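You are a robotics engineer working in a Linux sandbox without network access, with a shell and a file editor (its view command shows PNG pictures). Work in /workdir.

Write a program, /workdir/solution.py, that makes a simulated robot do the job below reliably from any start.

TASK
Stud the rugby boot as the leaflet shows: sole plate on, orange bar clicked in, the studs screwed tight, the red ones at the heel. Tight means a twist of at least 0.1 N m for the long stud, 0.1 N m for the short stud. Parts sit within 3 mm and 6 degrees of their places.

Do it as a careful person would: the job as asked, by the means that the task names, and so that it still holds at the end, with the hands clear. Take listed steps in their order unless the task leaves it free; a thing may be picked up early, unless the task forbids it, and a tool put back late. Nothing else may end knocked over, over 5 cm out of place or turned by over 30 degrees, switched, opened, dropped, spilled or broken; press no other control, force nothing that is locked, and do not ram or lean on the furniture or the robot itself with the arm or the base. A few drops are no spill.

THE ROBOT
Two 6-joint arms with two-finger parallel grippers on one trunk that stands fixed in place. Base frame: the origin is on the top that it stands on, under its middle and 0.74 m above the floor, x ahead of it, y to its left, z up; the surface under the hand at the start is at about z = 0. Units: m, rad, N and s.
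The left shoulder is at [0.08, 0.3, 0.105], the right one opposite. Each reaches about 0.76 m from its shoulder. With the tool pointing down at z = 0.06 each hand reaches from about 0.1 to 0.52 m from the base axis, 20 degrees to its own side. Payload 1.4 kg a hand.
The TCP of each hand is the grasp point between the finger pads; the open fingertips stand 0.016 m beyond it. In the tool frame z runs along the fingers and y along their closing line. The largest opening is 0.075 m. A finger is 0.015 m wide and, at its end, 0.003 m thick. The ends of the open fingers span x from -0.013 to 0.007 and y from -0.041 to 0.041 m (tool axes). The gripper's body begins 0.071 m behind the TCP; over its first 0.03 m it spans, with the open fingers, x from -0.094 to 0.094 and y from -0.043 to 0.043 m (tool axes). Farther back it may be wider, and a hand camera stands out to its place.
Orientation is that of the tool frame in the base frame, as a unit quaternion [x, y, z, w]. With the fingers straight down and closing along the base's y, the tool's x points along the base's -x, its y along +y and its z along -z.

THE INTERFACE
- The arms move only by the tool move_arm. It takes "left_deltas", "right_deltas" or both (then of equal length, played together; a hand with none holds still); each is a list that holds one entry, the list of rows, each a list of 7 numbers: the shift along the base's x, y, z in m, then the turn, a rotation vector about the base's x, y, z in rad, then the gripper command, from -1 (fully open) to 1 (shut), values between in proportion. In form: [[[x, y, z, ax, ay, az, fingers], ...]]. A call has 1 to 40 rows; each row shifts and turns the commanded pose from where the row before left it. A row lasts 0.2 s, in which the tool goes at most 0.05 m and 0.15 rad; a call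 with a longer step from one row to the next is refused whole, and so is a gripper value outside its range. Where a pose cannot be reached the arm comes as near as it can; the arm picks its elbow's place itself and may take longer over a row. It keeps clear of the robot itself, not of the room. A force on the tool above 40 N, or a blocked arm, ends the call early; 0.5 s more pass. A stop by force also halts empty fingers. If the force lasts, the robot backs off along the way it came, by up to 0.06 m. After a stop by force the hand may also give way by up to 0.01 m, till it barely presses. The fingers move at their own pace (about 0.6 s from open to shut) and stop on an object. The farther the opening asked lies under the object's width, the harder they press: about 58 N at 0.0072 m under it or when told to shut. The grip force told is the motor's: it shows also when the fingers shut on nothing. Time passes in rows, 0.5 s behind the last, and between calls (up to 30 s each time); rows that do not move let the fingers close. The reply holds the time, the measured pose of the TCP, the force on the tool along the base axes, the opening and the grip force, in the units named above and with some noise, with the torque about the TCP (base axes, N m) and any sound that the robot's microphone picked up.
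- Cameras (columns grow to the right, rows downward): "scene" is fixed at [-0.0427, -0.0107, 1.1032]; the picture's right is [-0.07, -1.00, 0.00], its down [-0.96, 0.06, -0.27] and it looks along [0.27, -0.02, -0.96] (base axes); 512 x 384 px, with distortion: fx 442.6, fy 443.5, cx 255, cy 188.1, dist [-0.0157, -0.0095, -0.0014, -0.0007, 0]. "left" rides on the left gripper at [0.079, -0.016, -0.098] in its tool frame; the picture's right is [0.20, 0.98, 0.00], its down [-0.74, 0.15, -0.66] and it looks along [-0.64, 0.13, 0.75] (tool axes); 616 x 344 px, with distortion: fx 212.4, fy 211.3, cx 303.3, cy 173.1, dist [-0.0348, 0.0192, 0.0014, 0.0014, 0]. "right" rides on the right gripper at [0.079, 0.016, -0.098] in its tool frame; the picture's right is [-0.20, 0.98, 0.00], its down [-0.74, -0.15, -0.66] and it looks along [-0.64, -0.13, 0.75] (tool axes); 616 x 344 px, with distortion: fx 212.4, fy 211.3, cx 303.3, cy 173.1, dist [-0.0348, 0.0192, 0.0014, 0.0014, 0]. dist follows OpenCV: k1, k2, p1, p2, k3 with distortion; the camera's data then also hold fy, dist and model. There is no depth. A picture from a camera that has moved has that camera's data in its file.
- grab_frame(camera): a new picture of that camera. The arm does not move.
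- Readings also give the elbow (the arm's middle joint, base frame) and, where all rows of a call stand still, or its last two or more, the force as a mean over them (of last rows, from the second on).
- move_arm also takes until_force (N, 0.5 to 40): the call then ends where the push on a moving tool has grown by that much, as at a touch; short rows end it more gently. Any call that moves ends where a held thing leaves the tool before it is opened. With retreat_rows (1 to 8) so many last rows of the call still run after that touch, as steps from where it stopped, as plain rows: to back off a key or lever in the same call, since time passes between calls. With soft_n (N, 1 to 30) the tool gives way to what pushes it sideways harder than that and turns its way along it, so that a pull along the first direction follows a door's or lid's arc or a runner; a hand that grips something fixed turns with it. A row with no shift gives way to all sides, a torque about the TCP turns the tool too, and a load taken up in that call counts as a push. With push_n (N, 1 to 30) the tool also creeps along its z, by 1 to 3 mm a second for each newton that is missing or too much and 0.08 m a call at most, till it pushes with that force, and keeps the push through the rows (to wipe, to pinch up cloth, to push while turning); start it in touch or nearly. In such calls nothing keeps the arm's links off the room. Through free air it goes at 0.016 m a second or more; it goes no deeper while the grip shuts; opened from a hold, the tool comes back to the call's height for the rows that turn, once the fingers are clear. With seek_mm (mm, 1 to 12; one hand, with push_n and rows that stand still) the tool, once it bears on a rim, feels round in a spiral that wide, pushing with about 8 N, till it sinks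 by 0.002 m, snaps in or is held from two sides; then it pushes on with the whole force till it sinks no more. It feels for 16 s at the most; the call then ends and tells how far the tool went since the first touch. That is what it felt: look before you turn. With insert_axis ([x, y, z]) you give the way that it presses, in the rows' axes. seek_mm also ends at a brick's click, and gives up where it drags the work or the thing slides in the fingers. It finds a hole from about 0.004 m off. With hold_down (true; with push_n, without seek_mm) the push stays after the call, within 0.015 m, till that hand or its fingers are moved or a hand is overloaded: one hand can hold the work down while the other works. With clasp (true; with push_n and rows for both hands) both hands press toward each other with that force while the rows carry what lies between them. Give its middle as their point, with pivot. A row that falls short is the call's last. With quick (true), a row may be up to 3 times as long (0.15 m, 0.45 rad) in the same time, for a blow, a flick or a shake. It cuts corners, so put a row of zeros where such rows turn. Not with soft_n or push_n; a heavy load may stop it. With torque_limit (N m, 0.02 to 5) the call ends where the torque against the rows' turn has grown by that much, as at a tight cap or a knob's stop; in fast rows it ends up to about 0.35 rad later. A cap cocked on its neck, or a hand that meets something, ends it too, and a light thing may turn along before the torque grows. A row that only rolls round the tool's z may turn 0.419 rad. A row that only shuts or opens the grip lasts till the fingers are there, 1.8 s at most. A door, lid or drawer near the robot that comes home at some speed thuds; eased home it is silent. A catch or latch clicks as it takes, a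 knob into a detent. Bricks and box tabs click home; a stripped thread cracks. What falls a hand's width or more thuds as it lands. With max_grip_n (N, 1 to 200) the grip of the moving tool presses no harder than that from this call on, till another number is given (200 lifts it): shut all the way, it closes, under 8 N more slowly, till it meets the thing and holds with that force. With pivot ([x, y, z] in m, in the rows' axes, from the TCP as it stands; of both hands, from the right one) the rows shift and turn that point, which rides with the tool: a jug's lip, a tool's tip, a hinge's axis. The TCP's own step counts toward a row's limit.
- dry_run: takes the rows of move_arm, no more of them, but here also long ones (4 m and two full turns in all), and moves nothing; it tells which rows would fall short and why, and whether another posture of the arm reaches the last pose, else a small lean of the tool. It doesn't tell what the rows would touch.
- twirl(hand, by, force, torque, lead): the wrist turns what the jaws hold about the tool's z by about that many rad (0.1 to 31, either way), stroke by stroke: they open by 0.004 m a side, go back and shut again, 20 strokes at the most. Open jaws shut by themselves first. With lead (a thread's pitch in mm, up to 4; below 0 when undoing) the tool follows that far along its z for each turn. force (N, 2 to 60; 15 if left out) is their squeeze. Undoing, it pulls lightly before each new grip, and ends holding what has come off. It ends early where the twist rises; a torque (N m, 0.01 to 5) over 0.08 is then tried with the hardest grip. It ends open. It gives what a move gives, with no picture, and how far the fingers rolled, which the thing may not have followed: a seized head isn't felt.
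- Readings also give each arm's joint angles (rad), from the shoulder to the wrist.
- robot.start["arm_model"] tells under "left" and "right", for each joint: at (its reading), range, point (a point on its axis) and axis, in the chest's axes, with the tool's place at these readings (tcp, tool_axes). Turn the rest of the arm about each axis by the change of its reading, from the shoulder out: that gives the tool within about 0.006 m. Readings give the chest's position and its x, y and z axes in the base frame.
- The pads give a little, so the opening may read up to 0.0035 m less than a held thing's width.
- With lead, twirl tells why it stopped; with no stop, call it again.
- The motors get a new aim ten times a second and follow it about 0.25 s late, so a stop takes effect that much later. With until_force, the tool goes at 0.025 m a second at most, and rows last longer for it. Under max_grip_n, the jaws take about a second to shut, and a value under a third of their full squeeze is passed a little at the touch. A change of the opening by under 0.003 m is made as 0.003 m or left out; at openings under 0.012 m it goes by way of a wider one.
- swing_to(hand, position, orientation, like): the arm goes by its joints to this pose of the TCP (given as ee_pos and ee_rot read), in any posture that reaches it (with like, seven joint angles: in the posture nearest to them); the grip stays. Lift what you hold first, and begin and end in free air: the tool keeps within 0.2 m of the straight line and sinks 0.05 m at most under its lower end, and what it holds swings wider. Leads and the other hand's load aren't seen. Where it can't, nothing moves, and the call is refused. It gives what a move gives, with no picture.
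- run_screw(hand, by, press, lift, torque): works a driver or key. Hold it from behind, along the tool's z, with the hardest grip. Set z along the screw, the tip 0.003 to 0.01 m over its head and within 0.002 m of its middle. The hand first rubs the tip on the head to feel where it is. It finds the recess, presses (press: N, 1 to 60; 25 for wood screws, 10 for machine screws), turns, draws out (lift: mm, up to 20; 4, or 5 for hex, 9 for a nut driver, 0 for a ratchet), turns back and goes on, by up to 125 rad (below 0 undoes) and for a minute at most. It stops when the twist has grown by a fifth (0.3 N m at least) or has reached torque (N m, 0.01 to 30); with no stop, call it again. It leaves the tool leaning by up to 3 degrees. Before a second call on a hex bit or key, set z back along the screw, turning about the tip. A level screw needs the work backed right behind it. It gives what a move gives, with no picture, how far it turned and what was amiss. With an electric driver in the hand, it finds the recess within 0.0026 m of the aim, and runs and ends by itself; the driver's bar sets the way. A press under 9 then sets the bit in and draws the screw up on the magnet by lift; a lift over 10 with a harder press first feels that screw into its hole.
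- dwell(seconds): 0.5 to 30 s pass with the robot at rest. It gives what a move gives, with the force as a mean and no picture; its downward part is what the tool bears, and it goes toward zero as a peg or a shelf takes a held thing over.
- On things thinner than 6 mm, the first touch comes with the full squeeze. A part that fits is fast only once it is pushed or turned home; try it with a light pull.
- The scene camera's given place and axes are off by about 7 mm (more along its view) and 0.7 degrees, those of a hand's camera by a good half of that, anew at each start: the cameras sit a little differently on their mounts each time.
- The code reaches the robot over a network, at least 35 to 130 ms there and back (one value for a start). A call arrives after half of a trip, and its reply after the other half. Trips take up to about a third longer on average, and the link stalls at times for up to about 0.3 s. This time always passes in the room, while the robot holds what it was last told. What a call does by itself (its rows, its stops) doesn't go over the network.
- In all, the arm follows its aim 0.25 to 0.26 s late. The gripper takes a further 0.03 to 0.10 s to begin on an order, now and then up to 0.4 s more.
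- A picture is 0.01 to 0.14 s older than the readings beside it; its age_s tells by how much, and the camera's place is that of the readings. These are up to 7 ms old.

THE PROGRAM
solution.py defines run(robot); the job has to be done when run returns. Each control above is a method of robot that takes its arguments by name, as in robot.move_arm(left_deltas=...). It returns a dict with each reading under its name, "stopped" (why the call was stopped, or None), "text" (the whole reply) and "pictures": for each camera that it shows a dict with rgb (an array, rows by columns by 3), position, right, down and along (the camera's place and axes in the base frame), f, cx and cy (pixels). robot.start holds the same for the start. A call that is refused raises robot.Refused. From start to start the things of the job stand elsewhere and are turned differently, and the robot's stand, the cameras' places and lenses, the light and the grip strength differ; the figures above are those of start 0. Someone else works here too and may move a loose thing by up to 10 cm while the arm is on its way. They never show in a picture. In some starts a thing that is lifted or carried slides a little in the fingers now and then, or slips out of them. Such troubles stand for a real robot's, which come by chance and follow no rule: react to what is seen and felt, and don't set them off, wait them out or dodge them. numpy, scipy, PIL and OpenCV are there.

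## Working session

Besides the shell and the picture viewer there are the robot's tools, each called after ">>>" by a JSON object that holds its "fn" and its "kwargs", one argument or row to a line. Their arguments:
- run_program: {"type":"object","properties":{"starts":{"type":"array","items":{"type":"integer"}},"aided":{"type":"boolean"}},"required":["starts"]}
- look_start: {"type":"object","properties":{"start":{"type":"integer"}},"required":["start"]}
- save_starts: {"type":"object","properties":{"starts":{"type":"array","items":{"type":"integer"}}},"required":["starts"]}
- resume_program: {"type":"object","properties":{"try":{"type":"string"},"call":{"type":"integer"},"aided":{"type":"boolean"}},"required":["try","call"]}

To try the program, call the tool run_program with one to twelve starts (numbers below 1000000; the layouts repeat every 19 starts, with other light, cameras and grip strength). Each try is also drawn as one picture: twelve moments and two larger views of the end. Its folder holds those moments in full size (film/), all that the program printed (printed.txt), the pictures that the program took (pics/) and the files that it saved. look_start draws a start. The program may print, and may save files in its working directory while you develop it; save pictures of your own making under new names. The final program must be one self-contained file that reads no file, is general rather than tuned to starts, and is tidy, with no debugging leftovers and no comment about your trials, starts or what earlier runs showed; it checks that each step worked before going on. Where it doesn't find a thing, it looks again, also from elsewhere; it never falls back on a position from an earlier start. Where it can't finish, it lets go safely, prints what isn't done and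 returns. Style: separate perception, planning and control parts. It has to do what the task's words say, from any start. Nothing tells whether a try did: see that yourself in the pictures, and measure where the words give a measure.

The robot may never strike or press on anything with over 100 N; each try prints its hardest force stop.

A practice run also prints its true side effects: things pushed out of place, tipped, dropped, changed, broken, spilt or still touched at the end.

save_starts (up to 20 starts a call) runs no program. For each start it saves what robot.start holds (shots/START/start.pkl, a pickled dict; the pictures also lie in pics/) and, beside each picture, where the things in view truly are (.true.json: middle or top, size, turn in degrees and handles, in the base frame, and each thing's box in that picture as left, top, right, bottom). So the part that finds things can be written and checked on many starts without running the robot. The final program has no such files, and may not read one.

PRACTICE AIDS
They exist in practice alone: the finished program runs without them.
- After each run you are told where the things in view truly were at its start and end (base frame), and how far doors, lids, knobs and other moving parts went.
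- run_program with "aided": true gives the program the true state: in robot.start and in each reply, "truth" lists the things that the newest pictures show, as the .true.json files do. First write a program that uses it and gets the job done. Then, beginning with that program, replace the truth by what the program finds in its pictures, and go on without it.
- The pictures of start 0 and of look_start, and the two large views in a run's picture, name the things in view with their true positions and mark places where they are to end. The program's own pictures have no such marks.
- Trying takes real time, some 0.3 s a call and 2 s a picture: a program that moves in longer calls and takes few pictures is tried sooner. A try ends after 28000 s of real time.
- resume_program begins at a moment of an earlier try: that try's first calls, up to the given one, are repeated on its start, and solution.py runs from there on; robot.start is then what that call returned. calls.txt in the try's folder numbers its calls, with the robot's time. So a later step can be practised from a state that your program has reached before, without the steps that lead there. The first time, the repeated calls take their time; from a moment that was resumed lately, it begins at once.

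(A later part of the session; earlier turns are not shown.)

```bash
cd /workdir; cat dev/p4_parts.py dev/p4b_spots.py dev/p5_map.py
```

```text
# ======================================================================================
# Perception: what the things look like
# ======================================================================================

WHITE, WARM = (0, 0, 1), (1, 0, -1)
# Plate and boot share a frame: x toward the toe, z = 0 at the top of the seated plate and of the inserts.
PLATE_OUTLINE = MM * np.array([
    (-143.7, 5.3), (-143.8, -5.4), (-137, -20.4), (-129.6, -26.7), (-120, -31.5), (-102.4, -34.4),
    (-86.7, -33.9), (-74.8, -31.4), (-46.1, -23), (-35, -22.8), (-21.4, -27.2), (7.6, -42.5), (26.2, -49),
    (39.8, -51.7), (65.4, -52.9), (77.1, -52.4), (92.6, -49.1), (110.6, -44), (125.1, -36.8), (134.5, -27.5),
    (140.2, -15.7), (140.2, -4.2), (133.9, 8.5), (125.4, 17.7), (116.1, 24.7), (101.5, 32.5), (79.8, 40.9),
    (66.3, 43.7), (42.2, 46.2), (29.3, 45.3), (15.6, 41.9), (6.5, 38.3), (-20.6, 23.9), (-34.2, 20.4),
    (-46.7, 21.6), (-72.6, 30.8), (-85, 33.8), (-97.8, 34.8), (-112.3, 33.2), (-121, 31.1), (-129.4, 26.9),
    (-136.8, 20.7)])
INSOLE_OUTLINE = MM * np.array([
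    (-126.9, 0), (-123, -8.5), (-115.2, -13.2), (-96.1, -16.4), (-38.8, -17.8), (-9.6, -22.7), (20.6, -29.4),
    (43.2, -33.3), (72.2, -34.1), (93.4, -30), (110.8, -23.9), (119.5, -17.5), (123.6, -10.2), (120.3, -3.6),
    (114.6, 2.8), (105.3, 9.7), (76.6, 22.4), (59.9, 25.6), (35.6, 27.9), (13.2, 24.1), (-8.2, 19), (-27.2, 16.4),
    (-45.8, 15.9), (-64, 16.6), (-92.5, 17), (-114.8, 13.6), (-123, 8.8)])
INSOLE_DEPTH = 0.0045
HOLES = MM * np.array([(-106.9, 21.5, 0), (-106.9, -21.5, 0), (35.3, 27.4, 0), (35.3, -32.6, 0),
                       (94.8, 18.2, 0), (94.8, -31.8, 0)])
SLOT, SLOT_HALF = MM * np.array([-38.7, -1.1, 0]), MM * np.array([30.4, 7.3])
PLATE_THICKNESS = 0.005
HOLDER_HALF = MM * np.array([79.7, 54.7])
HOLDER_TOP = 0.015
HOLDER_HOLES = MM * np.array([(x, y, 0) for x in (-52, 0, 52) for y in (-27, 27)])
LEAFLET_SIZE = (0.42, 0.297)
LEAFLET_LEAN = np.radians(27)


def rectangle(low, high):
    return np.array([low, (high[0], low[1]), high, (low[0], high[1])], float)


@dataclass
class Kind:
    """A kind of flat thing: its edges, its pose over its place on the table and how surely it has that pose,
    the grid on which it is searched, and how many edge points make a sighting."""
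    model: Slab
    rest: np.ndarray
    spread: tuple
    cell: float
    enough: int
    rough: float = 1

    def stands(self, T):
        place = T @ inv(self.rest)
        return abs(place[2, 3]) < 0.04 and place[2, 2] > 0.98


KINDS = {
    "boot": Kind(Slab(line_edges(INSOLE_OUTLINE, 0.006, WARM, True).moved(pose(-INSOLE_DEPTH * Z)), 0,
                      hole_edges(HOLES, 0.0026, WARM, 8)),
                 pose((0, 0, 0.143)), (1, 1, 0.002, 0.002, 0.002, 3), 0.006, 45),
    "leaflet": Kind(Slab(line_edges(rectangle((-LEAFLET_SIZE[0] / 2, 0), (LEAFLET_SIZE[0] / 2, LEAFLET_SIZE[1])),
                                    0.015, WHITE, True), 0, None),
                    pose((0, 0, 0), rot((np.pi / 2 - LEAFLET_LEAN) * X)), (1, 1, 1, 0.03, 3, 3), 0.015, 35, 20),
    "plate": Kind(Slab(line_edges(PLATE_OUTLINE, 0.007, WHITE, True), PLATE_THICKNESS,
                       hole_edges(HOLES, 0.0059, WHITE)
                       + line_edges(rectangle(SLOT[:2] - SLOT_HALF, SLOT[:2] + SLOT_HALF)[::-1], 0.006, WHITE, True)),
                  pose((0, 0, 0.017)), (1, 1, 0.0005, 0.004, 0.003, 3), 0.006, 55),
    "holder": Kind(Slab(line_edges(rectangle(-HOLDER_HALF, HOLDER_HALF), 0.008, WARM, True), 0,
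                        hole_edges(HOLDER_HOLES, 0.003, WARM, 6)),
                   pose((0, 0, HOLDER_TOP)), (1, 1, 0.0005, 0.002, 0.002, 3), 0.007, 40, 2),
}
# Boxes round the things, in their own frames.
BULK = {
    "boot": [((-0.146, -0.046, -0.143), (-0.02, 0.04, -0.007)), ((-0.02, -0.055, -0.143), (0.11, 0.048, -0.007)),
             ((0.11, -0.046, -0.05), (0.142, 0.03, -0.007)), ((-0.139, -0.048, -0.143), (0.139, 0.048, -0.128))],
    "leaflet": [((-0.212, 0, -0.004), (0.212, 0.3, 0.002)), ((-0.212, 0, -0.1), (0.212, 0.25, 0))],
    "plate": [((-0.144, -0.035, -0.005), (-0.01, 0.035, 0)), ((-0.01, -0.053, -0.005), (0.14, 0.047, 0))],
    "holder": [((*-HOLDER_HALF, -HOLDER_TOP), (*HOLDER_HALF, 0))],
}
PLATE_REST = [((-0.093, -0.046, -0.017), (-0.072, 0.046, -0.005)), ((0.07, -0.046, -0.017), (0.091, 0.046, -0.005)),
              ((-0.08, -0.012, -0.017), (0.08, 0.012, -0.012))]
# The bench round the boot's stand, and the board at its back.
BENCH_HALF = np.array([0.62, 0.41])
BACKBOARD = ((-0.66, 0.43, -0.143), (0.66, 0.5, -0.02))
FINGER_LINES = MM * np.array([[(2.6, 0, 15.8), (-7.3, 0, 11.8), (-40.2, 0, -31.4)],
                              [(9.2, 16.7, -41.5), (8.1, 6.6, -14.3), (7.05, 2.4, 14.0)]])


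def finger_edges(opening):
    lines = FINGER_LINES + (0, opening / 2, 0)
    edges = [line_edges(line, 0.003, (1, 0, -0.7)) for line in (*lines[:, ::-1], *(lines * (1, -1, 1)))]
    return sum(edges[1:], edges[0])

# A stud's frame has its origin on the seat, z toward the tip of the cone and x through a corner of the hex.
HEX_FLATS, HEX_HEIGHT, SHANK = 0.017, 0.008, 0.007
ON_CORNERS = 0.0172          # the fingers' opening reads more than this on a stud's corners, less on its flats
STUD_LENGTH = {"long": 0.0208, "short": 0.0169}
BAR_CORNERS = MM * np.array([(s * x, y, z) for s in (-1, 1) for y in (-7, 7) for x, z in ((30, 0), (30, 7), (18, 14))])


def ring(radius, z, count):
    return np.array([radius * direction(angle) + z * Z for angle in np.arange(count) * 2 * np.pi / count])


def stud_solid(length):
    corner = HEX_FLATS / np.sqrt(3)
    pieces = [(corner, 0, corner, HEX_HEIGHT, 6), (0.0076, HEX_HEIGHT - MM, 0.0061, length, 20),
              (0.0023, MM, 0.0023, -SHANK, 10)]
    return Solid([np.vstack([ring(r0, z0, n), ring(r1, z1, n)]) for r0, z0, r1, z1, n in pieces], 0.0015)


@dataclass
class Piece:
    """A kind of small part: its shape, its middle and size, the edge length (mm) that makes a sighting, and
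    the ways it can lie: tilt about y, roll about z, and how much (mm of edge) speaks against that way."""
    model: Solid
    middle: np.ndarray
    radius: float
    enough: float
    attitudes: tuple

    def lying(self, tilt, roll):
        """Its pose when it lies so with its middle over the origin."""
        R = rot(np.radians(tilt) * Y) @ rot(np.radians(roll) * Z)
        return pose((*-(R @ self.middle)[:2], -(self.model.corners @ R[2]).min()), R)


PIECES = {
    "long": Piece(stud_solid(STUD_LENGTH["long"]), 0.009 * Z, 0.014, 20,
                  ((100, 30, 0), (106, 0, 0.5), (180, 0, 6), (49, 30, 6))),
    "short": Piece(stud_solid(STUD_LENGTH["short"]), 0.007 * Z, 0.013, 16,
                   ((90, 30, 0), (105, 30, 1.5), (112, 0, 1.5), (180, 0, 6), (49, 30, 6))),
    "bar": Piece(Solid([BAR_CORNERS], 0.003), 0.007 * Z, 0.031, 45, ((0, 0, 0), (90, 90, 8), (180, 0, 12))),
}


@dataclass
class Part:
    """A thing to pick up: its pose, the height of what it rests on, and its scores for each way of lying."""
    kind: str
    T: np.ndarray
    ground: float
    score: float = 0.0
    evidence: np.ndarray = 0.0

    @property
    def middle(self):
        return apply(self.T, PIECES[self.kind].middle if self.kind in PIECES else (0, 0, 0))

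    @property
    def tilt(self):
        return np.arccos(np.clip(self.T[2, 2], -1, 1))


def pixel_shifts(view, point, reach):
    """A grid of shifts in the picture that covers so many metres round a point."""
    count = reach * view.focal[0] / norm(point - view.camera[:3, 3])
    steps = np.arange(-np.ceil(count), count + 1, max(1, count // 10))
    return np.stack(np.meshgrid(steps, steps), axis=-1).reshape(-1, 2)


def locate(view, kind, point, ground, rests, reach, evidence=0.0):
    """The part near a point, in the likeliest of these rest poses; `evidence` is from an earlier look."""
    piece, to_camera, eye = PIECES[kind], inv(view.camera), view.camera[:3, 3]
    shifts, yaws = pixel_shifts(view, point, reach), np.radians(np.arange(0, 360, 6))
    poses = [to_camera @ flat_pose(*point[:2], yaw, ground) for yaw in yaws]
    scores = np.array([scan([view], Placed(piece.model, rest), poses, shifts) - doubt for rest, doubt in rests])
    evidence = evidence + scores.max(2)
    i, k = np.unravel_index(evidence.argmax(), evidence.shape)
    rest = rests[i][0]
    middle = np.r_[point[:2], ground + apply(rest, piece.middle)[2]]
    ray = view.camera[:3, :3] @ view.rays(view.pixels(middle) + shifts[scores[i, k].argmax()])[0]
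    place = flat_pose(*(eye + ray * (middle[2] - eye[2]) / ray[2])[:2], yaws[k], ground)
    fit = track(view, Placed(piece.model, rest), to_camera @ place, (0.002, 0.002, 0.0003, 0.01, 0.01, 0.08), (2, 1.5, 1.5))
    return Part(kind, view.camera @ fit.M @ rest, ground, scores[i, k].max(), evidence)


def ramp(value, low, high):
    return np.clip((value - low) / (high - low), 0, 1)


def tints(rgb, seen):
    """How red, how grey and how orange each cell of a plan view is against the table round it."""
    r, g, b = np.moveaxis(np.log(rgb + 6), -1, 0)
    shades = np.dstack([r - g, g - b, g / 2])
    shades -= np.median(shades[seen], axis=0)
    coded = np.clip(128 + 150 * shades * seen[..., None], 0, 255).astype(np.uint8)
    ruddy, yellow, bright = np.moveaxis(shades - (cv2.medianBlur(coded, 25) - 128.0) / 150, -1, 0)
    strong, orange = ramp(ruddy, 0.25, 0.5), ramp(yellow - 0.15 * ruddy, 0, 0.12)
    return np.dstack([strong * (1 - orange), 0.6 * ramp(-ruddy - yellow, 0.04, 0.25) * ramp(bright, -0.2, 0), strong * orange])


def plan_grid(area, cell=0.0025):
    return np.stack(np.meshgrid(*(np.arange(low, high, cell) for low, high in area), [0.0], indexing="ij"), axis=-1)[:, :, 0]


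def find_spots(views, points):
    """For each kind of small part, the points of a plan grid where its colour shows and how clearly, the clearest first."""
    colours, sight = np.zeros(points.shape), np.zeros(points.shape[:2])
    for view in views:
        pixels, way = view.pixels(points), view.camera[:3, 3] - points
        sharpness = np.minimum((view.focal[0] * 0.0025 * way[..., 2] / norm(way) ** 2) ** 2, 4)
        seen = view.sees(pixels) & (sharpness > 0.2)
        if seen.sum() > 500:
            colours += (seen * sharpness)[..., None] * tints(view.sample(view.rgb, pixels), seen)
            sight += seen * sharpness
    red, grey, orange = np.moveaxis(colours / (sight[..., None] + 0.3), -1, 0)
    spots = {}
    for kind, colour, rivals, size in (("long", red, orange, 2), ("short", grey, 0.15 * (sight < 0.13), 2), ("bar", orange, 0, 4)):
        near = cv2.GaussianBlur(colour, (0, 0), size)
        clear = near - 2 * cv2.GaussianBlur(colour + rivals, (0, 0), 4 * size)
        peaks = np.argwhere((near == cv2.dilate(near, np.ones((4 * size + 1,) * 2))) & (clear > 0.07))
        spots[kind] = sorted(((points[i, j], clear[i, j]) for i, j in peaks), key=lambda spot: -spot[1])
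    return spots

# ======================================================================================
# Perception: the map, which calibrates the arms as it grows
# ======================================================================================


class Thing:
    """Something in one place; once it has moved, a new Thing stands for it. Rough things calibrate little."""

    def __init__(self, name, rest, spread, rough=1):
        self.name, self.T, self.rest, self.spread, self.rough = name, rest, rest, np.array(spread, float), rough


class Sighting:
    """A fit as a measurement. Without a thing it is one of the fingers, and tells how the camera is mounted."""

    SLOP = np.array([0.0002] * 3 + [0.0012] * 3)          # what the calibration leaves open of a camera's pose

    def __init__(self, view, fit, thing=None):
        self.calibration, self.q, self.lag, self.thing = view.calibration, view.q, view.lag, thing
        self.back = inv(fit.M)
        R, lever = self.back[:3, :3], np.cross(self.back[:3, 3], self.back[:3, :3].T).T
        slop = np.block([[R, lever], [0 * R, R]]) * self.SLOP * (0 if thing is None else thing.rough)
        self.whiten = np.linalg.inv(np.linalg.cholesky(fit.cover + slop @ slop.T))


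class Map:
    def __init__(self, calibrations):
        self.calibrations, self.sightings = list(calibrations), []

    def add(self, view, fit, thing=None):
        self.sightings.append(Sighting(view, fit, thing))

    def adjust(self, rounds=2):
        """Move the things and calibrate the cameras so that all sightings agree (robust Gauss-Newton)."""
        things = list(dict.fromkeys(s.thing for s in self.sightings if s.thing is not None))
        spreads = [c.SPREAD.ravel() for c in self.calibrations] + [thing.spread for thing in things]
        spread, ends = np.concatenate(spreads), np.cumsum([len(part) for part in spreads])
        columns = dict(zip(self.calibrations + things, np.split(np.arange(ends[-1]), ends[:-1])))
        for _ in range(rounds):
            off = np.concatenate([(c.values - c.USUAL).ravel() for c in self.calibrations]
                                 + [untwist(inv(thing.rest) @ thing.T) for thing in things])
            normal, pull = np.diag(spread ** -2), off / spread ** 2
            for calibration in self.calibrations:
                own = [s for s in self.sightings if s.calibration is calibration]
                for sighting, miss, J in zip(own, *self.linearise(calibration, own)):
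                    used = np.r_[columns[calibration], columns.get(sighting.thing, [])].astype(int)
                    J, weight = J[:, :len(used)], 1 / (1 + miss @ miss / 30)
                    normal[np.ix_(used, used)] += weight * J.T @ J
                    pull[used] += weight * J.T @ miss
                    sighting.misfit = norm(miss)
            step = -np.linalg.solve(normal, pull)
            for calibration in self.calibrations:
                calibration.values = calibration.values + step[columns[calibration]].reshape(-1, 6)
            for thing in things:
                thing.T = thing.T @ twist(step[columns[thing]])

    @staticmethod
    def linearise(calibration, sightings, tiny=1e-6):
        """The sightings' whitened misfits, and their slopes by the arm's values and by each thing's twist."""
        if not sightings:
            return [], []
        q, lag, back, whiten = (np.array([getattr(s, name) for s in sightings]) for name in ("q", "lag", "back", "whiten"))
        fixed = np.array([s.thing is not None for s in sightings])[:, None, None]
        places = np.array([np.eye(4) if s.thing is None else s.thing.T for s in sightings])

        def misfit(values, nudge=np.eye(4)):
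            camera = np.where(fixed, calibration.camera(q, lag, values), calibration.lens(values))
            return (whiten @ untwist(back @ inv(camera) @ places @ nudge)[..., None])[..., 0]

        values = calibration.values
        miss = misfit(values)
        moved = [misfit(values + change.reshape(values.shape)) for change in tiny * np.eye(values.size)]
        moved += [misfit(values, twist(change)) for change in tiny * np.eye(6)]
        return miss, (np.stack(moved, axis=-1) - miss[..., None]) / tiny
```

```bash
cd /workdir; cat dev/p7_scene.py
```

```text
# ======================================================================================
# Perception: the scene
# ======================================================================================

WIDE = np.array([0.02] * 3 + [0.08] * 3)
NARROW = np.array([0.004] * 3 + [0.02] * 3)
MAST = Box(pose(), (-0.1, -0.045, 0), (0.04, 0.045, 1.2))
FEET = [Box(flat_pose(0, 0, yaw), (-0.051, -0.021, 0), (0.051, 0.021, 0.045)) for yaw in np.arange(4) * np.pi / 4]
FEET += [Box(pose((0.06, y, 0)), (-x, -0.108, 0), (x, 0.108, z)) for y in (-0.3, 0.3) for x, z in ((0.046, 0.02), (0.037, 0.053))]


def box_corners(box):
    return apply(box.T, box.half * [(x, y, z) for x in (-1, 1) for y in (-1, 1) for z in (-1, 1)])


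class Scene:
    """What is known of the room, from the hands' pictures."""

    def __init__(self, robot, arms):
        self.robot, self.arms, self.overhead = robot, arms, FixedCamera(robot.start["pictures"]["scene"])
        self.map = Map([arm.calibration for arm in arms] + [self.overhead])
        self.things, self.in_sight = {}, set()
        self.spots, self.hints = ({kind: [] for kind in PIECES} for _ in range(2))
        self.fixtures = {"robot": [MAST, *FEET], "rest": [], "board": [], "fittings": []}

    def frame(self, name):
        return self.things[name].T

    def covered(self):
        """Whether the plate lies on the boot."""
        return "plate" in self.things and self.frame("plate")[2, 3] > 0.1

    def furniture(self):
        """Boxes round the large things, by name."""
        boxes = dict(self.fixtures)
        for name, thing in self.things.items():
            boxes[name] = [Box(thing.T, low, high) for low, high in BULK.get(name, ())]
        return boxes

    def look(self, arm=None):
        """A picture of an arm's camera, or of the scene camera, with the robot in it marked as unseen."""
        if arm is None:
            view = View(self.robot.grab_frame(camera="scene")["pictures"]["scene"], self.overhead)
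        else:
            view = arm.look()
            if view.opening > FULL_OPENING - 0.001:
                self.see_fingers(view)
            view = view.past_hand()
        for other in self.arms:
            if other is not arm:
                shape = other.shape()
                view.hide_balls(shape.balls(other.q[None])[0], shape.radii + 0.01)
        return view

    def see_fingers(self, view):
        edges, M = finger_edges(FULL_OPENING), inv(view.calibration.lens())
        known = sum(s.thing is None and s.calibration is view.calibration for s in self.map.sightings)
        shifts = [(0, 0)] if known > 1 else [(x, y) for x in (-0.004, 0, 0.004) for y in (-0.004, 0, 0.004)]
        fits = [track(view, edges, shifted(M, (x, y, 0)), [0.005] * 3 + [0.012] * 3, (7, 4, 2, 1.5)) for x, y in shifts]
        fit = max(fits, key=lambda fit: fit.matched)
        if fit.share > 0.7 and known < 5:
            self.map.add(view, fit)
            self.map.adjust(1)

    def unobstructed(self, view, name):
        """The view without what hides a thing, or the table."""
        hiding = {"leaflet": ("boot",), "table": ("boot", "leaflet", "plate", *self.fixtures)}.get(name, ("boot", "leaflet"))
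        if name == "boot" or (name == "plate" and self.covered()):
            hiding = ("fittings",)
        boxes, to_camera = self.furniture(), inv(view.camera)
        return view.without([apply(to_camera, box_corners(box)) for key in hiding for box in boxes.get(key, ())])

    def follow(self, view, name, spread=NARROW):
        """Fit a known thing near its place; a good fit goes into the map. None if too little of it is in sight."""
        M, enough = inv(view.camera) @ self.frame(name), KINDS[name].enough
        fit = track(self.unobstructed(view, name), KINDS[name].model, M, spread)
        if fit.share < 0.6 or fit.matched < enough:
            return False if fit.share < 0.45 and fit.seen > enough else None
        self.map.add(view, fit, self.things[name])
        return True

    def refresh(self, view, empty=True):
        """Take in a picture. It calibrates the arm, and shows where loose things are now."""
        self.in_sight = set()
        for name in ("plate", "holder") if self.covered() else ("boot", "plate", "holder"):
            seen = self.follow(view, name) if name in self.things else None
            if seen or (seen is False and empty and name != "boot" and self.discover([view], name, moved=True)):
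                self.in_sight.add(name)
        self.map.adjust()

    def loosen(self, name):
        """From now on a thing that may have been touched counts as a new one."""
        if name in self.things:
            old = self.things[name]
            self.things[name] = Thing(name, old.T, KINDS[name].spread, old.rough)

    def discover(self, views, name, moved=False):
        """Search whole pictures for a thing. It counts as a new one unless it is about where it was."""
        kind, seen = KINDS[name], [self.unobstructed(view, name) for view in views]
        best, most = None, 1.3 * kind.enough
        for guess in search(seen, kind, 3):
            fits = [(view, track(view, kind.model, inv(view.camera) @ guess, WIDE, (8, 5, 3, 2, 1.5))) for view in seen]
            fits = [(view, fit) for view, fit in fits if fit.share > 0.7 and fit.matched > 0.5 * kind.enough
                    and kind.stands(view.camera @ fit.M)]
            if sum(fit.matched for _, fit in fits) > most:
                best, most = fits, sum(fit.matched for _, fit in fits)
        if best is None:
            return False
        view, fit = max(best, key=lambda pair: pair[1].matched)
        T, known = view.camera @ fit.M, self.things.get(name)
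        if known is None or norm(known.T[:3, 3] - T[:3, 3]) > (0.004 if moved else 0.08):
            place = T @ inv(kind.rest)
            rest = flat_pose(*place[:2, 3], heading(place[:, 0])) @ kind.rest
            self.things[name] = Thing(name, rest, kind.spread, kind.rough)
            if moved and name == "plate":
                self.place_plate(T)
        for view, fit in best:
            if self.frame(name)[:3, 0] @ T[:3, 0] < 0:
                fit = track(view, kind.model, fit.M @ pose(rotation=rot(np.pi * Z)), NARROW)
            self.map.add(view, fit, self.things[name])
        return True

    def take_in(self, views):
        """Find the large things in the first pictures of the room."""
        missed = []
        for view in views:
            for name in ("boot", "plate", "holder"):
                if (name in self.things and self.follow(view, name)) or self.discover([view], name):
                    self.map.adjust()
                else:
                    missed.append((view, name))
        for name in KINDS:
            if name not in self.things and self.discover(views, name):
                self.map.adjust()
        for view, name in missed:
            if name in self.things:
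                self.follow(view, name)
        self.map.adjust()
        if "plate" in self.things:
            self.fixtures["rest"] = [Box(self.frame("plate"), *ends) for ends in PLATE_REST]
        if "boot" in self.things:
            self.fixtures["board"] = [Box(self.frame("boot"), *BACKBOARD)]
            self.chart(views)

    def take_in_again(self, views):
        """Find the loose things afresh."""
        for name in ("plate", "holder"):
            if not (name in self.things and any([self.follow(view, name) for view in views])):
                self.discover(views, name, moved=True)
        self.map.adjust()
        self.chart(views)

    def ground(self, points):
        """The height of the table, or of the holder, under points."""
        if "holder" not in self.things:
            return 0 * points[..., 2]
        return HOLDER_TOP * (abs(apply(inv(self.frame("holder")), points)[..., :2]) < HOLDER_HALF).all(-1)

    def on_bench(self, points, margin=0.0):
        return (abs(apply(inv(self.frame("boot")), points)[..., :2]) < BENCH_HALF - margin).all(-1)

    def spots_in(self, views, area=WORK_AREA):
        points = plan_grid(area)
        points[..., 2] = self.ground(points) + 0.012
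        return find_spots([self.unobstructed(view, "table") for view in views], points)

    def chart(self, views):
        """Note from an overview where small parts clearly are, and where they might be."""
        sighted = {sighting.calibration for sighting in self.map.sightings}
        for kind, spots in self.spots_in([view for view in views if view.calibration in sighted]).items():
            spots = [(point, clear) for point, clear in spots if self.on_bench(point) and point[0] > 0]
            self.spots[kind] = [point for point, clear in spots if clear > 0.2]
            self.hints[kind] = [point for point, clear in spots if clear <= 0.2][:4]

    def places(self, kind):
        """Points where things of a kind are thought to be, the first to be taken first."""
        if kind == "plate":
            return [self.frame(kind)[:3, 3]] if kind in self.things else []
        return list(self.spots[kind])

    def forget(self, kind, point):
        """A thing is not in this place, or no longer."""
        if kind == "plate":
            self.things.pop(kind, None)
        else:
            self.spots[kind] = [spot for spot in self.spots[kind] if norm((spot - point)[:2]) > PIECES[kind].radius + 0.004]
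            self.loosen("holder")

    def remember(self, kind, point, first=True):
        """A small part is in this place; it is to be taken first, or last."""
        if kind in PIECES:
            self.forget(kind, point)
            self.spots[kind].insert(0 if first else len(self.spots[kind]), point)

    def inspect(self, view, kind, point, earlier=None):
        """The thing of this kind near a point, or None. An earlier sight of it helps to tell how it lies,
        and how far off it is when the camera is low."""
        if kind == "plate":
            T = self.frame(kind)
            return Part(kind, T, apply(T, GRIP_POINTS[kind])[2] - 0.0012) if kind in self.in_sight else None
        piece = PIECES[kind]
        if earlier is None:
            near = [spot for spot, _ in self.spots_in([view], point[:2, None] + (-0.12, 0.12))[kind] if norm((spot - point)[:2]) < 0.02]
            point = near[0] if near else point
        ground = float(self.ground(point))
        rests = [(piece.lying(tilt, roll), doubt) for tilt, roll, doubt in piece.attitudes]
        rests += [] if kind == "bar" else [(pose(), 0 if ground else 99)]
        part = locate(view, kind, point, ground, rests, 0.35 * piece.radius + 0.004, earlier.evidence if earlier else 0)
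        if earlier is None:
            return part if part.score > piece.enough else None
        sight = part.middle - view.camera[:3, 3]
        ahead, trust = direction(heading(sight)), 1 / (1 + (0.5 * norm(sight[:2]) / sight[2]) ** 2)
        part.T = shifted(part.T, (1 - trust) * ((earlier.middle - part.middle) @ ahead) * ahead)
        return part if part.score > 0.65 * piece.enough else None

    def plate_in_hand(self, view, held):
        """The plate's pose in the tool frame, from the one it had when gripped; None if it isn't seen."""
        to_lens, pivot = inv(view.calibration.lens()), apply(held, GRIP_POINTS["plate"])
        guesses = [turned(held @ pose(x * X), pitch * Y, pivot) for x in (0, -0.008, 0.008) for pitch in np.arange(-5, 6) * 0.06]
        fits = [track(view, KINDS["plate"].model, to_lens @ guess, (0.004, 0.002, 0.003, 0.03, 0.06, 0.05), (8, 5, 3, 2, 1.5))
                for guess in guesses]
        fit = max(fits, key=lambda fit: fit.matched)
        self.score = fit.share
        return inv(to_lens) @ fit.M if fit.share > 0.55 else None

    def part_in_hand(self, views, kind, held):
        """A small part's pose in the tool frame. It keeps its place in these pictures, and what lies behind it does not."""
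        piece, views, to_lens = PIECES[kind], [view.bare() for view in views], inv(views[0].calibration.lens())
        view, middle = views[-1], apply(held, piece.middle)
        model = Placed(piece.model, flat_pose(0, 0, np.pi / 6 * (kind != "bar" and view.opening > ON_CORNERS)))
        pitches, slides = np.arange(-12, 13) * 0.04, np.repeat(np.arange(-20, 21) * 0.7, 3)
        poses = [to_lens @ turned(held, pitch * Y, middle) for pitch in pitches]
        shifts = np.c_[0.2 * np.sign(to_lens[0, 0]) * slides + np.resize([-1, 0, 1], len(slides)), -slides]
        scores = scan(views, model, poses, shifts) - piece.enough * (0.6 * abs(pitches)[:, None] + 0.015 * abs(slides))
        k, j = np.unravel_index(scores.argmax(), scores.shape)
        centre = apply(to_lens, middle)
        ray = view.rays(view.project(centre) + shifts[j])[0]
        guess = shifted(poses[k], ray * norm(centre) / norm(ray) - centre)
        fit = track(view, model, guess, (0.0005, 0.0005, 0.0005, 0.01, 0.03, 0.02), (1.5, 1.5))
        self.score = scores[k, j]
        return inv(to_lens) @ fit.M if scores[k, j] > 0.35 * piece.enough else held

    def place_plate(self, T):
        self.things["plate"] = Thing("plate", T, (0.01, 0.01, 0.005, 0.05, 0.05, 0.1))

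    def on_plate(self, view, kind, T):
        """Where a part that should have pose T on the plate is, or None."""
        piece, view = PIECES[kind], view.bare()
        M = inv(view.camera) @ T
        shifts = pixel_shifts(view, T[:3, 3], 0.004)
        scores = scan([view], piece.model, [M], shifts)[0]
        fit = track(view, piece.model, M, (0.001, 0.001, 0.003, 0.05, 0.1, 0.05), (4, 2.5, 1.5, 1.5))
        self.score = scores.max()
        return view.camera @ fit.M if scores.max() > 0.7 * piece.enough else None

    def fitted(self, kind, T):
        corners = PIECES[kind].model.corners
        self.fixtures["fittings"].append(Box(T, corners.min(0).clip((-1, -1, 0)), corners.max(0)))
```

```bash
cd /workdir; cat dev/p9_grips.py dev/p6_arm.py
```

```text
# ======================================================================================
# Planning: where to look from, how to grip and where to put down
# ======================================================================================

LEANS = np.radians(np.arange(-35, 85, 5))
YAWS = np.radians(np.arange(0, 360, 10))
OPENINGS = {"plate": 0.07, "bar": 0.032, "long": 0.032, "short": 0.032}
STROKE_OPENING = 0.028
# Where the fingertips reach on the plate and on the bar, and how high above a stud's seat or the table.
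GRIP_POINTS = {"plate": MM * np.array([-40, -1.1, -3.8]), "bar": MM * np.array([0, 0, 7.5])}
TIP_HEIGHT = 0.0022
STROKE_HEIGHT = 0.005          # fingertips that touched the plate would be wedged by the stud that they screw down
STUD_PINCH = 0.008 * Z
ENTERED = SHANK - 0.002          # height of a stud's seat over the plate when its thread begins to catch
CATCH, STROKE = np.radians(40), np.radians(60)
GOOD_EASE = 0.45


@dataclass
class Move:
    """How an arm takes a thing, and the tool's pose where it leaves it: in its seat, or on the table on the way."""
    arm: object
    take: np.ndarray
    opening: float
    leave: np.ndarray
    merit: float
    final: bool = True


def yaw_of(tool):
    return heading(np.cross(tool[:3, 1], Z))


def footing(part):
    """A frame at the point that the fingertips reach when they grip a thing, with x along the thing."""
    if part.kind == "plate":
        return part.T @ pose(GRIP_POINTS["plate"])
    if part.kind == "bar":
        point = apply(part.T, GRIP_POINTS[part.kind])
        return flat_pose(*point[:2], heading(part.T[:, 0]), point[2])
    if part.tilt < 0.3:
        return pose(part.T[:3, 3] + TIP_HEIGHT * Z)
    return flat_pose(*apply(part.T, STUD_PINCH)[:2], heading(part.T[:, 2]), part.ground + TIP_HEIGHT)


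def worst_in_turn(ease, turn):
    """For each of YAWS (last axis), the least ease on a clockwise turn from it."""
    return np.min([np.roll(ease, k, axis=-1) for k in range(round(turn / YAWS[1]) + 1)], axis=0)


def takes(part, direct=True):
    """Tool poses that grip a thing, with their openings and awkwardness. Only `direct` ones can seat it."""
    leans, usual = LEANS[LEANS < 0.9], OPENINGS[part.kind]
    ways = [(0 * Z, yaw, 0, usual, 0) for yaw in ((0, np.pi) if part.kind in GRIP_POINTS else (0,))]
    if part.kind == "plate" and not direct:
        ways += [((a + b) / 2 - GRIP_POINTS["plate"] * (1, 1, 0), heading(a - b) + side, 0, norm(a - b) - 0.003, 0.6)
                 for a, b in (HOLES[[2, 4]], HOLES[[3, 5]]) for side in (-np.pi / 2, np.pi / 2)]
    elif part.kind == "bar" and not direct:
        ways = [(slide * X + (0.013 * abs(roll) - 0.005) * Z, yaw + skew, roll, usual, 8 * abs(slide) + abs(roll) + abs(skew))
                for slide in (0, -0.02, 0.02) for yaw in (0, np.pi) for skew in (0, -0.25, 0.25) for roll in (0, -0.2, 0.2)]
    elif part.kind in STUD_LENGTH and part.tilt < 0.3:
        ways, leans = [(0 * Z, yaw, 0, usual, 0) for yaw in YAWS], LEANS[abs(LEANS - 0.57) < 0.14]
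    elif not direct:
        leans = leans[1::2]
        ways = [(0.015 * abs(roll) * Z - 0.002 * X, yaw, roll, usual + 0.008 * abs(np.sin(yaw)),
                 0.2 * abs(np.sin(yaw)) + 0.3 * abs(np.sin(2 * yaw)) + abs(roll))
                for yaw in np.radians(np.arange(0, 360, 18)) for roll in (0, -0.25, 0.25)]
    found = [(footing(part) @ pinching(point, rot(roll * direction(yaw)) @ tool_axes(yaw, lean)), opening, awkward)
             for point, yaw, roll, opening, awkward in ways for lean in leans]
    return [np.array(column) for column in zip(*found)]


class Planner:
    def __init__(self, scene):
        self.scene, self.arms, self.failed = scene, scene.arms, []

    def obstacles(self, arm, part=None, resting=False):
        """All that an arm must keep clear of, but for one thing. The other arm may be taken as `resting`."""
        boxes = [box for name, own in self.scene.furniture().items() if not (part and name == part.kind) for box in own]
        other = next(other for other in self.arms if other is not arm)
        shape = other.shape()
        centres = [*shape.balls((other.rest if resting else other.q)[None])[0], *(other.chain.base - np.outer([0, 0.04], Z))]
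        radii = [*(shape.radii + 0.01), 0.07, 0.07]
        for kind, spots in self.scene.spots.items():
            for point in spots:
                if not (part and kind == part.kind and norm((point - part.middle)[:2]) < PIECES[kind].radius):
                    centres.append(point)
                    radii.append(PIECES[kind].radius)
        return boxes + [Balls(centres, radii)]

    def ease(self, arm, tools, openings, part=None, **options):
        obstacles, openings = self.obstacles(arm, part, True), np.broadcast_to(openings, tools.shape[:-2])
        ease = np.zeros(openings.shape)
        for opening in np.unique(openings):
            ease[openings == opening] = arm.shape(opening, ()).ease(tools[openings == opening], obstacles, **options)
        for move in self.failed:
            apart = norm((tools - move.take)[..., :3, 3]) / 0.04 + norm((tools - move.take)[..., :3, 2]) / 0.3
            ease *= 1 - 0.6 * np.exp(-apart ** 2) * (move.arm is arm)
        return ease

    def viewpoint(self, arm, point, distance, side=None, slant=0.45):
        """Joints that have the camera look at a point, as nearly as may be toward `side` and this far off the
        vertical, with what they cost."""
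        lens, obstacles = arm.calibration.lens(), self.obstacles(arm, resting=True)
        spots = [apply(lens, distance * far * np.array([0, -0.3, 0.954])) for far in (1, 1.25, 1.6)]
        poses = np.array([at(point, tool_axes(yaw, lean), spot) for spot in spots for yaw in YAWS[::2] for lean in LEANS[::2]])
        q = arm.motors(poses)
        easy = (arm.chain.slack(q) > 0.06) & (abs(q[:, 0]) < 1.9)
        poses, q = poses[easy], q[easy]
        if not len(q):
            return None, np.inf
        way = point - (poses @ lens)[:, :3, 3]
        far, way = norm(way), way / norm(way)[:, None]
        sight = point - way[:, None] * np.linspace(0.045, distance, 12)[:, None]
        cost = abs(np.arccos(-way[:, 2]) - slant) + norm((q - arm.q) * JOINT_WEIGHT) + 2 * (far / distance - 1)
        cost += 0 if side is None else 0.5 * abs(wrap(np.arctan2(way[:, 1], way[:, 0]) - side))
        cost += 5 * (np.min([obstacle.distance(sight).min(1) for obstacle in obstacles], axis=0) < 0.012)
        cost[arm.shape(FULL_OPENING, ()).clearance(q, obstacles) < 0.015] = np.inf
        return q[cost.argmin()], cost.min()

    def entries(self, arm, hole):
        """For each of LEANS, the best pose in which to set a stud in a hole and turn it till it catches."""
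        tools = np.array([[at(hole + ENTERED * Z + STUD_PINCH, tool_axes(yaw, lean)) for yaw in YAWS] for lean in LEANS])
        ease = worst_in_turn(self.ease(arm, tools, OPENINGS["long"], rises=(0, 0.05)), CATCH)
        ease *= 0.7 + 0.1 * np.maximum(worst_in_turn(ease, YAWS[1]) + np.roll(ease, -1, axis=1), 0)
        return tools[np.arange(len(LEANS)), ease.argmax(1)], ease.max(1)

    def stroke(self, arm, hole):
        """The yaw and lean at which to begin the strokes that screw a stud down, and their ease."""
        leans = LEANS[abs(LEANS - 0.6) < 0.2]
        tools = np.array([[pinching(hole + STROKE_HEIGHT * Z, tool_axes(yaw, lean)) for yaw in YAWS] for lean in leans])
        ease = worst_in_turn(self.ease(arm, tools, STROKE_OPENING), STROKE + 2 * YAWS[1])
        swing = np.nan_to_num(abs(arm.motors(np.roll(tools, 4, axis=1))[..., 4]))
        i, k = np.unravel_index((ease - 0.3 * swing - abs(leans - 0.55)[:, None]).argmax(), ease.shape)
        return YAWS[k] - YAWS[1], leans[i], ease[i, k]

    def seating(self, arm, part, tools, seat, entries):
        """For grips on a thing, the tool's poses with the thing in its seat, and their merit."""
        if part.kind in GRIP_POINTS:
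            seats = [seat, seat @ flat_pose(0, 0, np.pi)][:2 if part.kind == "bar" else 1]
            leaves = np.array([T @ inv(part.T) @ tools for T in seats])
            ease = self.ease(arm, leaves, OPENINGS[part.kind], part if part.kind == "plate" else None, rises=(0, 0.05))
            ease *= 1 - 0.6 * abs(np.arcsin(tools[:, 2, 0]) + 0.45)
            return leaves[ease.argmax(0), np.arange(len(tools))], ease.max(0)
        axis = part.T[:3, 2] @ tools[:, :3, :3]
        lean = np.arctan2(-axis[:, 0], -axis[:, 2])
        merit = np.interp(lean, LEANS, entries[1], -1, -1) * (1 - 0.6 * abs(lean - 0.55)).clip(0.1)
        return entries[0][abs(lean[:, None] - LEANS).argmin(1)], merit

    def direct(self, arm, parts, seat, entries):
        """For each of several poses of a thing, the best move that takes it straight to its seat."""
        tools, openings, _ = takes(parts[0])
        leaves, merit = self.seating(arm, parts[0], tools, seat, entries)
        keep = merit >= min(0, merit.max())
        tools = np.array([part.T for part in parts])[:, None] @ inv(parts[0].T) @ tools[keep]
        ease = self.ease(arm, tools, openings[keep], parts[0])
        total = np.minimum(ease, merit[keep]) * (0.7 + 0.1 * (ease + merit[keep]).clip(0))
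        return [Move(arm, own[k], openings[keep][k], leaves[keep][k], row[k])
                for own, row, k in zip(tools, total, total.argmax(1))]

    def stagings(self, part):
        """The thing as it would lie in free places of the bench, turned in all ways."""
        lying, obstacles = pose((*-part.middle[:2], -part.ground)) @ part.T, self.obstacles(self.arms[0], part, True)
        if part.kind == "plate":
            lying, outline, room = pose(PLATE_THICKNESS * Z), np.c_[PLATE_OUTLINE, np.zeros(len(PLATE_OUTLINE))], 0.015
        else:
            outline, room = np.zeros((1, 3)), PIECES[part.kind].radius + 0.035
        places = [Part(part.kind, flat_pose(x, y, yaw) @ lying, 0)
                  for x in np.arange(0.14, 0.65, 0.045) for y in np.arange(-0.495, 0.5, 0.045) for yaw in YAWS[::3]]
        rims = np.array([apply(place.T, outline) for place in places])
        free = (np.min([obstacle.distance(rims) for obstacle in obstacles], axis=0) > room) & self.scene.on_bench(rims, 2 * room)
        return [place for place, fits in zip(places, free.all(1)) if fits]

    def move(self, part, seat):
        """The best move that brings a thing to its seat, or else to a place from where one does."""
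        entries = {arm: None if part.kind in GRIP_POINTS else self.entries(arm, seat[:3, 3]) for arm in self.arms}
        best = max((self.direct(arm, [part], seat, entries[arm])[0] for arm in self.arms), key=lambda move: move.merit)
        if best.merit > GOOD_EASE:
            return best
        places = self.stagings(part)
        onward = np.max([[move.merit for move in self.direct(arm, [part] + places, seat, entries[arm])[1:]]
                         for arm in self.arms], axis=0)
        order = np.argsort(-onward)[:150]
        tools, openings, awkward = takes(part, direct=False)
        for arm in self.arms:
            ease = self.ease(arm, tools, openings, part)
            ease = np.where(ease > 0, ease * (1 - np.minimum(awkward, 0.8)), ease)
            for k in np.argsort(-ease)[:16]:
                leaves = np.array([places[i].T for i in order]) @ inv(part.T) @ tools[k]
                merits = np.array([self.ease(arm, leaves, openings[k], part), onward[order], 0 * order + ease[k]])
                merit = 0.1 * merits.min(0) * (3 + merits.sum(0).clip(0) / 2 - 2 * norm((leaves - tools[k])[:, :3, 3]))
                if merit.max() > best.merit:
                    best = Move(arm, tools[k], openings[k], leaves[merit.argmax()], merit.max(), False)
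        return best


def facing_like(seen, part):
    """A bar is the same either way round; this turns it to face as it did before."""
    if seen.kind == "bar" and seen.T[:3, 0] @ part.T[:3, 0] < 0:
        seen.T = seen.T @ flat_pose(0, 0, np.pi)
    return seen


def centred(held, kind):
    """A thing's pose in the tool frame once the fingers have squared it up between them."""
    point = GRIP_POINTS.get(kind, STUD_PINCH)
    up = held[:3, 2] * (1, 0, 1)
    if norm(up) < 0.9 or (kind in GRIP_POINTS and abs(held[1, 1]) < 0.9):
        return held
    across = Y * (np.sign(held[1, 1]) if kind in GRIP_POINTS else 1)
    R = np.column_stack([np.cross(across, up / norm(up)), across, up / norm(up)])
    return at(apply(held, point) * (1, 0, 1), R, point)


def load_balls(kind, held):
    """Balls round a thing in the hand."""
    if kind == "plate":
        centres, radius = np.c_[PLATE_OUTLINE, np.full(len(PLATE_OUTLINE), -0.002)][::2], 0.006
    elif kind == "bar":
        centres, radius = np.array([(x, 0, 0.006) for x in (-0.024, -0.012, 0, 0.012, 0.024)]), 0.009
    else:
        centres, radius = np.outer([0.001, 0.012], Z), 0.01
    return np.c_[apply(held, centres), np.full(len(centres), radius)]


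class HoleSearch:
    """Where a hole may lie round its expected place, given the taps that missed it. Its place is least sure
    in the direction in which the camera looks."""

    CATCHES = 0.0011          # how near a tap has to be

    def __init__(self, yaw):
        steps = np.arange(-0.009, 0.0091, 0.00025)
        self.offsets = np.stack(np.meshgrid(steps, steps, [0.0], indexing="ij"), axis=-1)[:, :, 0]
        self.belief = (1 + norm(self.offsets @ rot(yaw * Z) / (0.002, 0.001, 1)) ** 2 / 5) ** -3.5

    def missed(self, offset, surely):
        self.belief *= 1 - surely / (1 + (norm((self.offsets - offset)[..., :2]) / self.CATCHES) ** 6)

    def likeliest(self):
        chance = cv2.GaussianBlur(self.belief, (0, 0), 2.5)
        return self.offsets[np.unravel_index(chance.argmax(), chance.shape)]

# ======================================================================================
# Control: one arm
# ======================================================================================


REST = np.array([0.7, -0.5, 1.5, 1.3, 0, 0])
MIRROR = {"left": np.ones(6), "right": np.array([-1, 1, 1, 1, -1, -1])}


class Trouble(Exception):
    """A step did not go as planned; it may be tried again."""


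class Arm:
    """Moves one arm by joint paths. Its joints are soft and stick, so each aim leads its joint a little."""

    FRICTION = np.array([0.006, 0.014, 0.013, 0.012, 0.011, 0.010])       # rad
    STIFFNESS = np.array([80, 80, 80, 10, 5, 5])                           # N m / rad
    SCATTER = np.array([0.002, 0, 0.002, 0.002, 0.002, 0.002])             # rad, of where a joint comes to rest
    MOUNTS = {"left": (0.07864, -0.0162, -0.0977, -0.6, -0.4881, 1.3049),
              "right": (0.07864, 0.0162, -0.0977, -0.515, -0.6322, 1.6907)}

    def __init__(self, robot, hand):
        self.robot, self.hand, self.rest = robot, hand, REST * MIRROR[hand]
        self.chain = Chain(robot.start["arm_model"][hand], np.array(robot.start["chest position"]))
        self.calibration = Calibration(self.chain, twist(np.array(self.MOUNTS[hand])))
        self.friction, self.offset = self.FRICTION.copy(), np.zeros(6)
        self.q, self.lag, self.snaps = None, np.zeros(6), 0
        self.read(robot.start)
        self.aim, self.load = self.q.copy(), ()
        self.open(self.opening)

    def read(self, reply):
        q = (np.array(reply[self.hand + "_joint angles"])[self.chain.JOINTS] - self.chain.zero) * self.chain.sign
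        J = self.chain.jacobian(q)[:3]
        miss = reply[self.hand + "_ee_pos"] - self.chain.forward(q)[:3, 3]
        q = q + J.T @ np.linalg.solve(J @ J.T + 0.35 ** 2 * np.eye(3), miss)
        if self.q is not None:
            self.lag = np.clip(self.lag + (abs(q - self.q) > 0.0012) * (q - self.q) / 0.003, -1, 1)
        self.q, self.opening = q, reply[self.hand + "_opening"]

    @property
    def tool(self):
        return self.calibration.tool(self.q, self.lag)

    def shape(self, opening=None, load=None):
        opening = max(self.opening, FULL_OPENING * (1 - self.fingers) / 2) if opening is None else opening
        return Shape(self.calibration, opening, self.load if load is None else load)

    def motors(self, T):
        return self.calibration.motors(T)

    def look(self):
        picture = self.robot.grab_frame(camera=self.hand)["pictures"][self.hand]
        return View(picture, self.calibration, self.q, self.lag, self.opening)

    def play(self, aims, rest=1, fingers=None, **options):
        """Send joint aims as rows, then `rest` still rows. Returns why the robot stopped early, or None."""
        rows, last = [], self.chain.forward(self.aim)
        for k, aim in enumerate(aims):
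            T = self.chain.forward(aim)
            step = np.r_[T[:3, 3] - last[:3, 3], rotvec(T[:3, :3] @ last[:3, :3].T)]
            count = int(max(1, np.ceil(norm(step[:3]) / 0.049), np.ceil(norm(step[3:]) / 0.148)))
            self.fingers = self.fingers if fingers is None else fingers[k]
            rows += [[*map(float, step / count), float(self.fingers)]] * count
            self.aim, last = aim, T
        rows += [[0.0] * 6 + [float(self.fingers)]] * rest
        for first in range(0, len(rows), 40):
            reply = self.robot.move_arm(**{self.hand + "_deltas": [rows[first:first + 40]]}, **options)
            self.read(reply)
            self.snaps += "snap" in reply["text"]
            stopped = reply["stopped"]
            if "out of reach" in reply["text"]:
                if norm(self.chain.forward(self.q)[:3, 3] - last[:3, 3]) > 0.01 or first + 40 < len(rows):
                    stopped = stopped or "the arm does not reach there"
                self.halt(reply)
            elif stopped:
                self.aim, self.offset = self.q.copy(), np.zeros(6)
            if len(self.load) and (self.opening < 0.008 or "left the tool" in (stopped or "")):
                self.load = ()
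                raise Trouble("it slipped from the fingers")
            if stopped:
                return stopped
        return None

    def halt(self, reply):
        """Make the pose that the arm has its aim, after the robot has changed that aim by itself."""
        T = self.chain.forward(self.q)
        self.aim, self.offset = self.q.copy(), np.zeros(6)
        with contextlib.suppress(self.robot.Refused):
            self.read(self.robot.swing_to(hand=self.hand, position=T[:3, 3].tolist(), like=reply[self.hand + "_joint angles"],
                                          orientation=Rotation.from_matrix(T[:3, :3]).as_quat().tolist()))

    def leading(self, path):
        """The aims that take the joints along a path, and the way that each joint goes last."""
        aims, reached, way = [], self.q, np.zeros(6)
        for q in path:
            moves = abs(q - reached) > 0.0008
            reached, way = np.where(moves, q, reached), np.where(moves, np.sign(q - reached), way)
            aims.append(reached + self.offset + way * self.friction)
        return np.array(aims), way

    def strain(self, q, force, spot=PINCH, torque=0 * Z):
        """How far beyond q the aims must lie for a spot of the tool to push with this force and torque."""
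        lever = self.chain.forward(q)[:3, :3] @ spot
        return self.chain.jacobian(q).T @ np.r_[force, torque + np.cross(lever, force)] / self.STIFFNESS

    def drive(self, path, touching=False, rest=1, push=None, spot=PINCH, grip=None, **options):
        """Go along a joint path, one point a row, perhaps pushing all the way, or setting the fingers first."""
        if not (self.chain.slack(path) > -0.002).all() and self.chain.slack(path).min() < self.chain.slack(self.q):
            raise Trouble("the arm does not reach there")
        before = self.q
        aims, way = self.leading(path)
        if push is not None:
            aims += [self.strain(q, push, spot) for q in path]
        if grip is not None:
            self.open(grip)
            aims = np.vstack([self.aim, aims])
        stopped = self.play(aims, rest, **options)
        if stopped and not ("torque_limit" in options and "torque" in stopped):
            raise Trouble(stopped)
        if not touching and not stopped and push is None:
            short = np.clip(path[-1] - self.q, -0.015, 0.015) * abs(way)
            short = np.where(abs(self.q - before) < 0.001, way * np.maximum(abs(short), 0.006), short)
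            self.offset += 0.35 * short
            self.friction = np.clip(self.friction + 0.25 * short * way, 0.4 * self.FRICTION, 2.5 * self.FRICTION)
        return stopped

    def joints(self, poses):
        """The joint path that takes the tool through these true poses, backlash and all."""
        path, lag, last = [], self.lag, self.motors(self.tool)
        for q in self.motors(poses):
            lag, last = np.clip(lag + (q - last) / 0.003, -1, 1), q
            path.append(q - self.calibration.values[2] * lag)

    def follow(self, poses, **options):
        return self.drive(self.joints(poses), **options)

    def line(self, T, step=0.012, spot=PINCH, **options):
        return self.follow(between(self.tool, T, step, spot), **options)

    def rise(self, height, step=0.012):
        """Go straight up, or as nearly so as the joints allow."""
        path = self.joints(between(self.tool, shifted(self.tool, height * Z), step))
        if np.isnan(path).any() or (path[:, 2] + self.chain.crank).min() < 0.15:
            self.lower(-height, step=step)
        else:
            self.drive(np.clip(path, self.chain.low + 0.02, self.chain.high - 0.02))

    def travel(self, goal, obstacles, step=0.035):
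        """Go to a joint vector by a free path. Fingers that are to narrow do so first, to need less room."""
        if not len(self.load) and self.opening > FULL_OPENING * (1 - self.fingers) / 2 + 0.01:
            self.play([])
        corners = find_path(self.shape(), self.q, goal, obstacles)
        if corners is None:
            raise Trouble("no free path")
        self.drive(paced(self.chain, [self.q, *corners], step), rest=2)

    def open(self, opening):
        """Have the fingers go to this opening during the next move."""
        self.fingers = float(np.clip(1 - 2 * opening / FULL_OPENING, -1, 1))

    def grip(self, opening):
        self.open(opening)
        self.play([])

    def slopes(self, spots):
        """How spots of the tool shift with each joint."""
        axis, point, T = self.chain.axes(self.q)
        return np.cross(axis, apply(T, spots)[:, None] - point).transpose(0, 2, 1)

    def landing(self, T, spots):
        """What spots of the tool will miss their places in pose T by, once the shoulder has lowered them to that
        height; and the shoulder's turn for it."""
        miss, slope = apply(self.tool, spots) - apply(T, spots), self.slopes(spots)[..., 1]
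        turn = -miss[:, 2].mean() / slope[:, 2].mean()
        return miss + turn * slope, turn

    def correct(self, T, spots, gap):
        """Make ready to land in pose T from `gap` above it. A joint cannot be set finely, so few joints move."""
        miss, turn = self.landing(T, spots)
        weights, slopes = np.array([1, 1, 0.4]) / np.sqrt(len(spots)), self.slopes(spots)
        J = np.vstack([(slopes * weights[:, None]).reshape(-1, 6), 0.02 * self.chain.jacobian(self.q)[3:]])
        wanted = np.r_[-(miss * weights).ravel(), 0.02 * rotvec(T[:3, :3] @ self.tool[:3, :3].T)]
        best, least = np.zeros(6), np.inf
        for moved in itertools.product((0, 1), (1,), (0, 1), (0, 1), (0, 1), (0, 1)):
            step = np.linalg.solve((J * moved).T @ (J * moved) + 1e-4 * np.eye(6), (J * moved).T @ wanted)
            scatter = self.SCATTER * moved * (1 + (step * self.lag < 0) * [1, 0, 0.3, 0.3, 0.3, 0.3] + (abs(step) < 0.003))
            cost = norm(J @ step - wanted) ** 2 + ((J * scatter) ** 2).sum()
            if cost < least:
                best, least = step, cost
        best[1] += turn + gap / slopes[:, 2, 1].mean()
        best[1] *= abs(best[1]) > 0.003
        best -= self.calibration.values[2] * (np.sign(best) - self.lag) * (abs(best) > 0.001)
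        self.drive((self.q + best)[None])

    def settle(self, T, spots, gap, tolerance, tries=5):
        """Hover so that the tool will land in pose T within a tolerance; returns the miss."""
        for k in range(tries + 1):
            miss = norm(self.landing(T, spots)[0] * (1, 1, 0.4)).max()
            height = (apply(self.tool, spots) - apply(T, spots))[:, 2].mean()
            if k == tries or (miss < tolerance and abs(height - gap) < 0.003):
                return miss
            self.correct(T, spots, gap)

    def lower(self, depth, spot=PINCH, step=0.003, **options):
        """Lower a spot of the tool, or raise it, with the shoulder alone."""
        turn = -depth / self.slopes([spot])[0, 2, 1]
        count = int(np.ceil(abs(depth) / step))
        self.drive(self.q + np.outer(np.arange(1, count + 1) / count, turn * np.eye(6)[1]), touching=True, **options)

    def bear(self, force, spot=PINCH, torque=0 * Z):
        """Push on what the tool touches or holds, then ease off. Returns its pose under that load."""
        q = self.q
        strain = self.strain(q, force, spot, torque)
        self.play([q + self.offset + share * (strain + self.friction * np.tanh(strain / 0.004)) for share in (0.5, 1)], 2)
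        loaded = self.tool
        self.play([q + self.offset])
        return loaded

    def press(self, spot, most):
        """Press down harder and harder with a spot of the tool, till something snaps."""
        q, trim, snaps, start = self.q, np.zeros(6), self.snaps, apply(self.tool, spot)
        for force in np.arange(4, most, 3):
            strain = self.strain(q, -force * Z, spot)
            stopped = self.play([q + self.offset + strain + trim + self.friction * np.tanh(strain / 0.004)])
            if self.snaps > snaps or stopped or norm(apply(self.tool, spot) - start) > 0.012:
                break
            trim += 0.5 * (q - self.q) * [1, 0, 1, 1, 1, 1]
        note("pressed", force / 1000, self.snaps > snaps, trim, apply(self.tool, spot) - start)
        self.play([self.aim + share * (q + self.offset - self.aim) for share in (0.4, 0.8, 1)])
```

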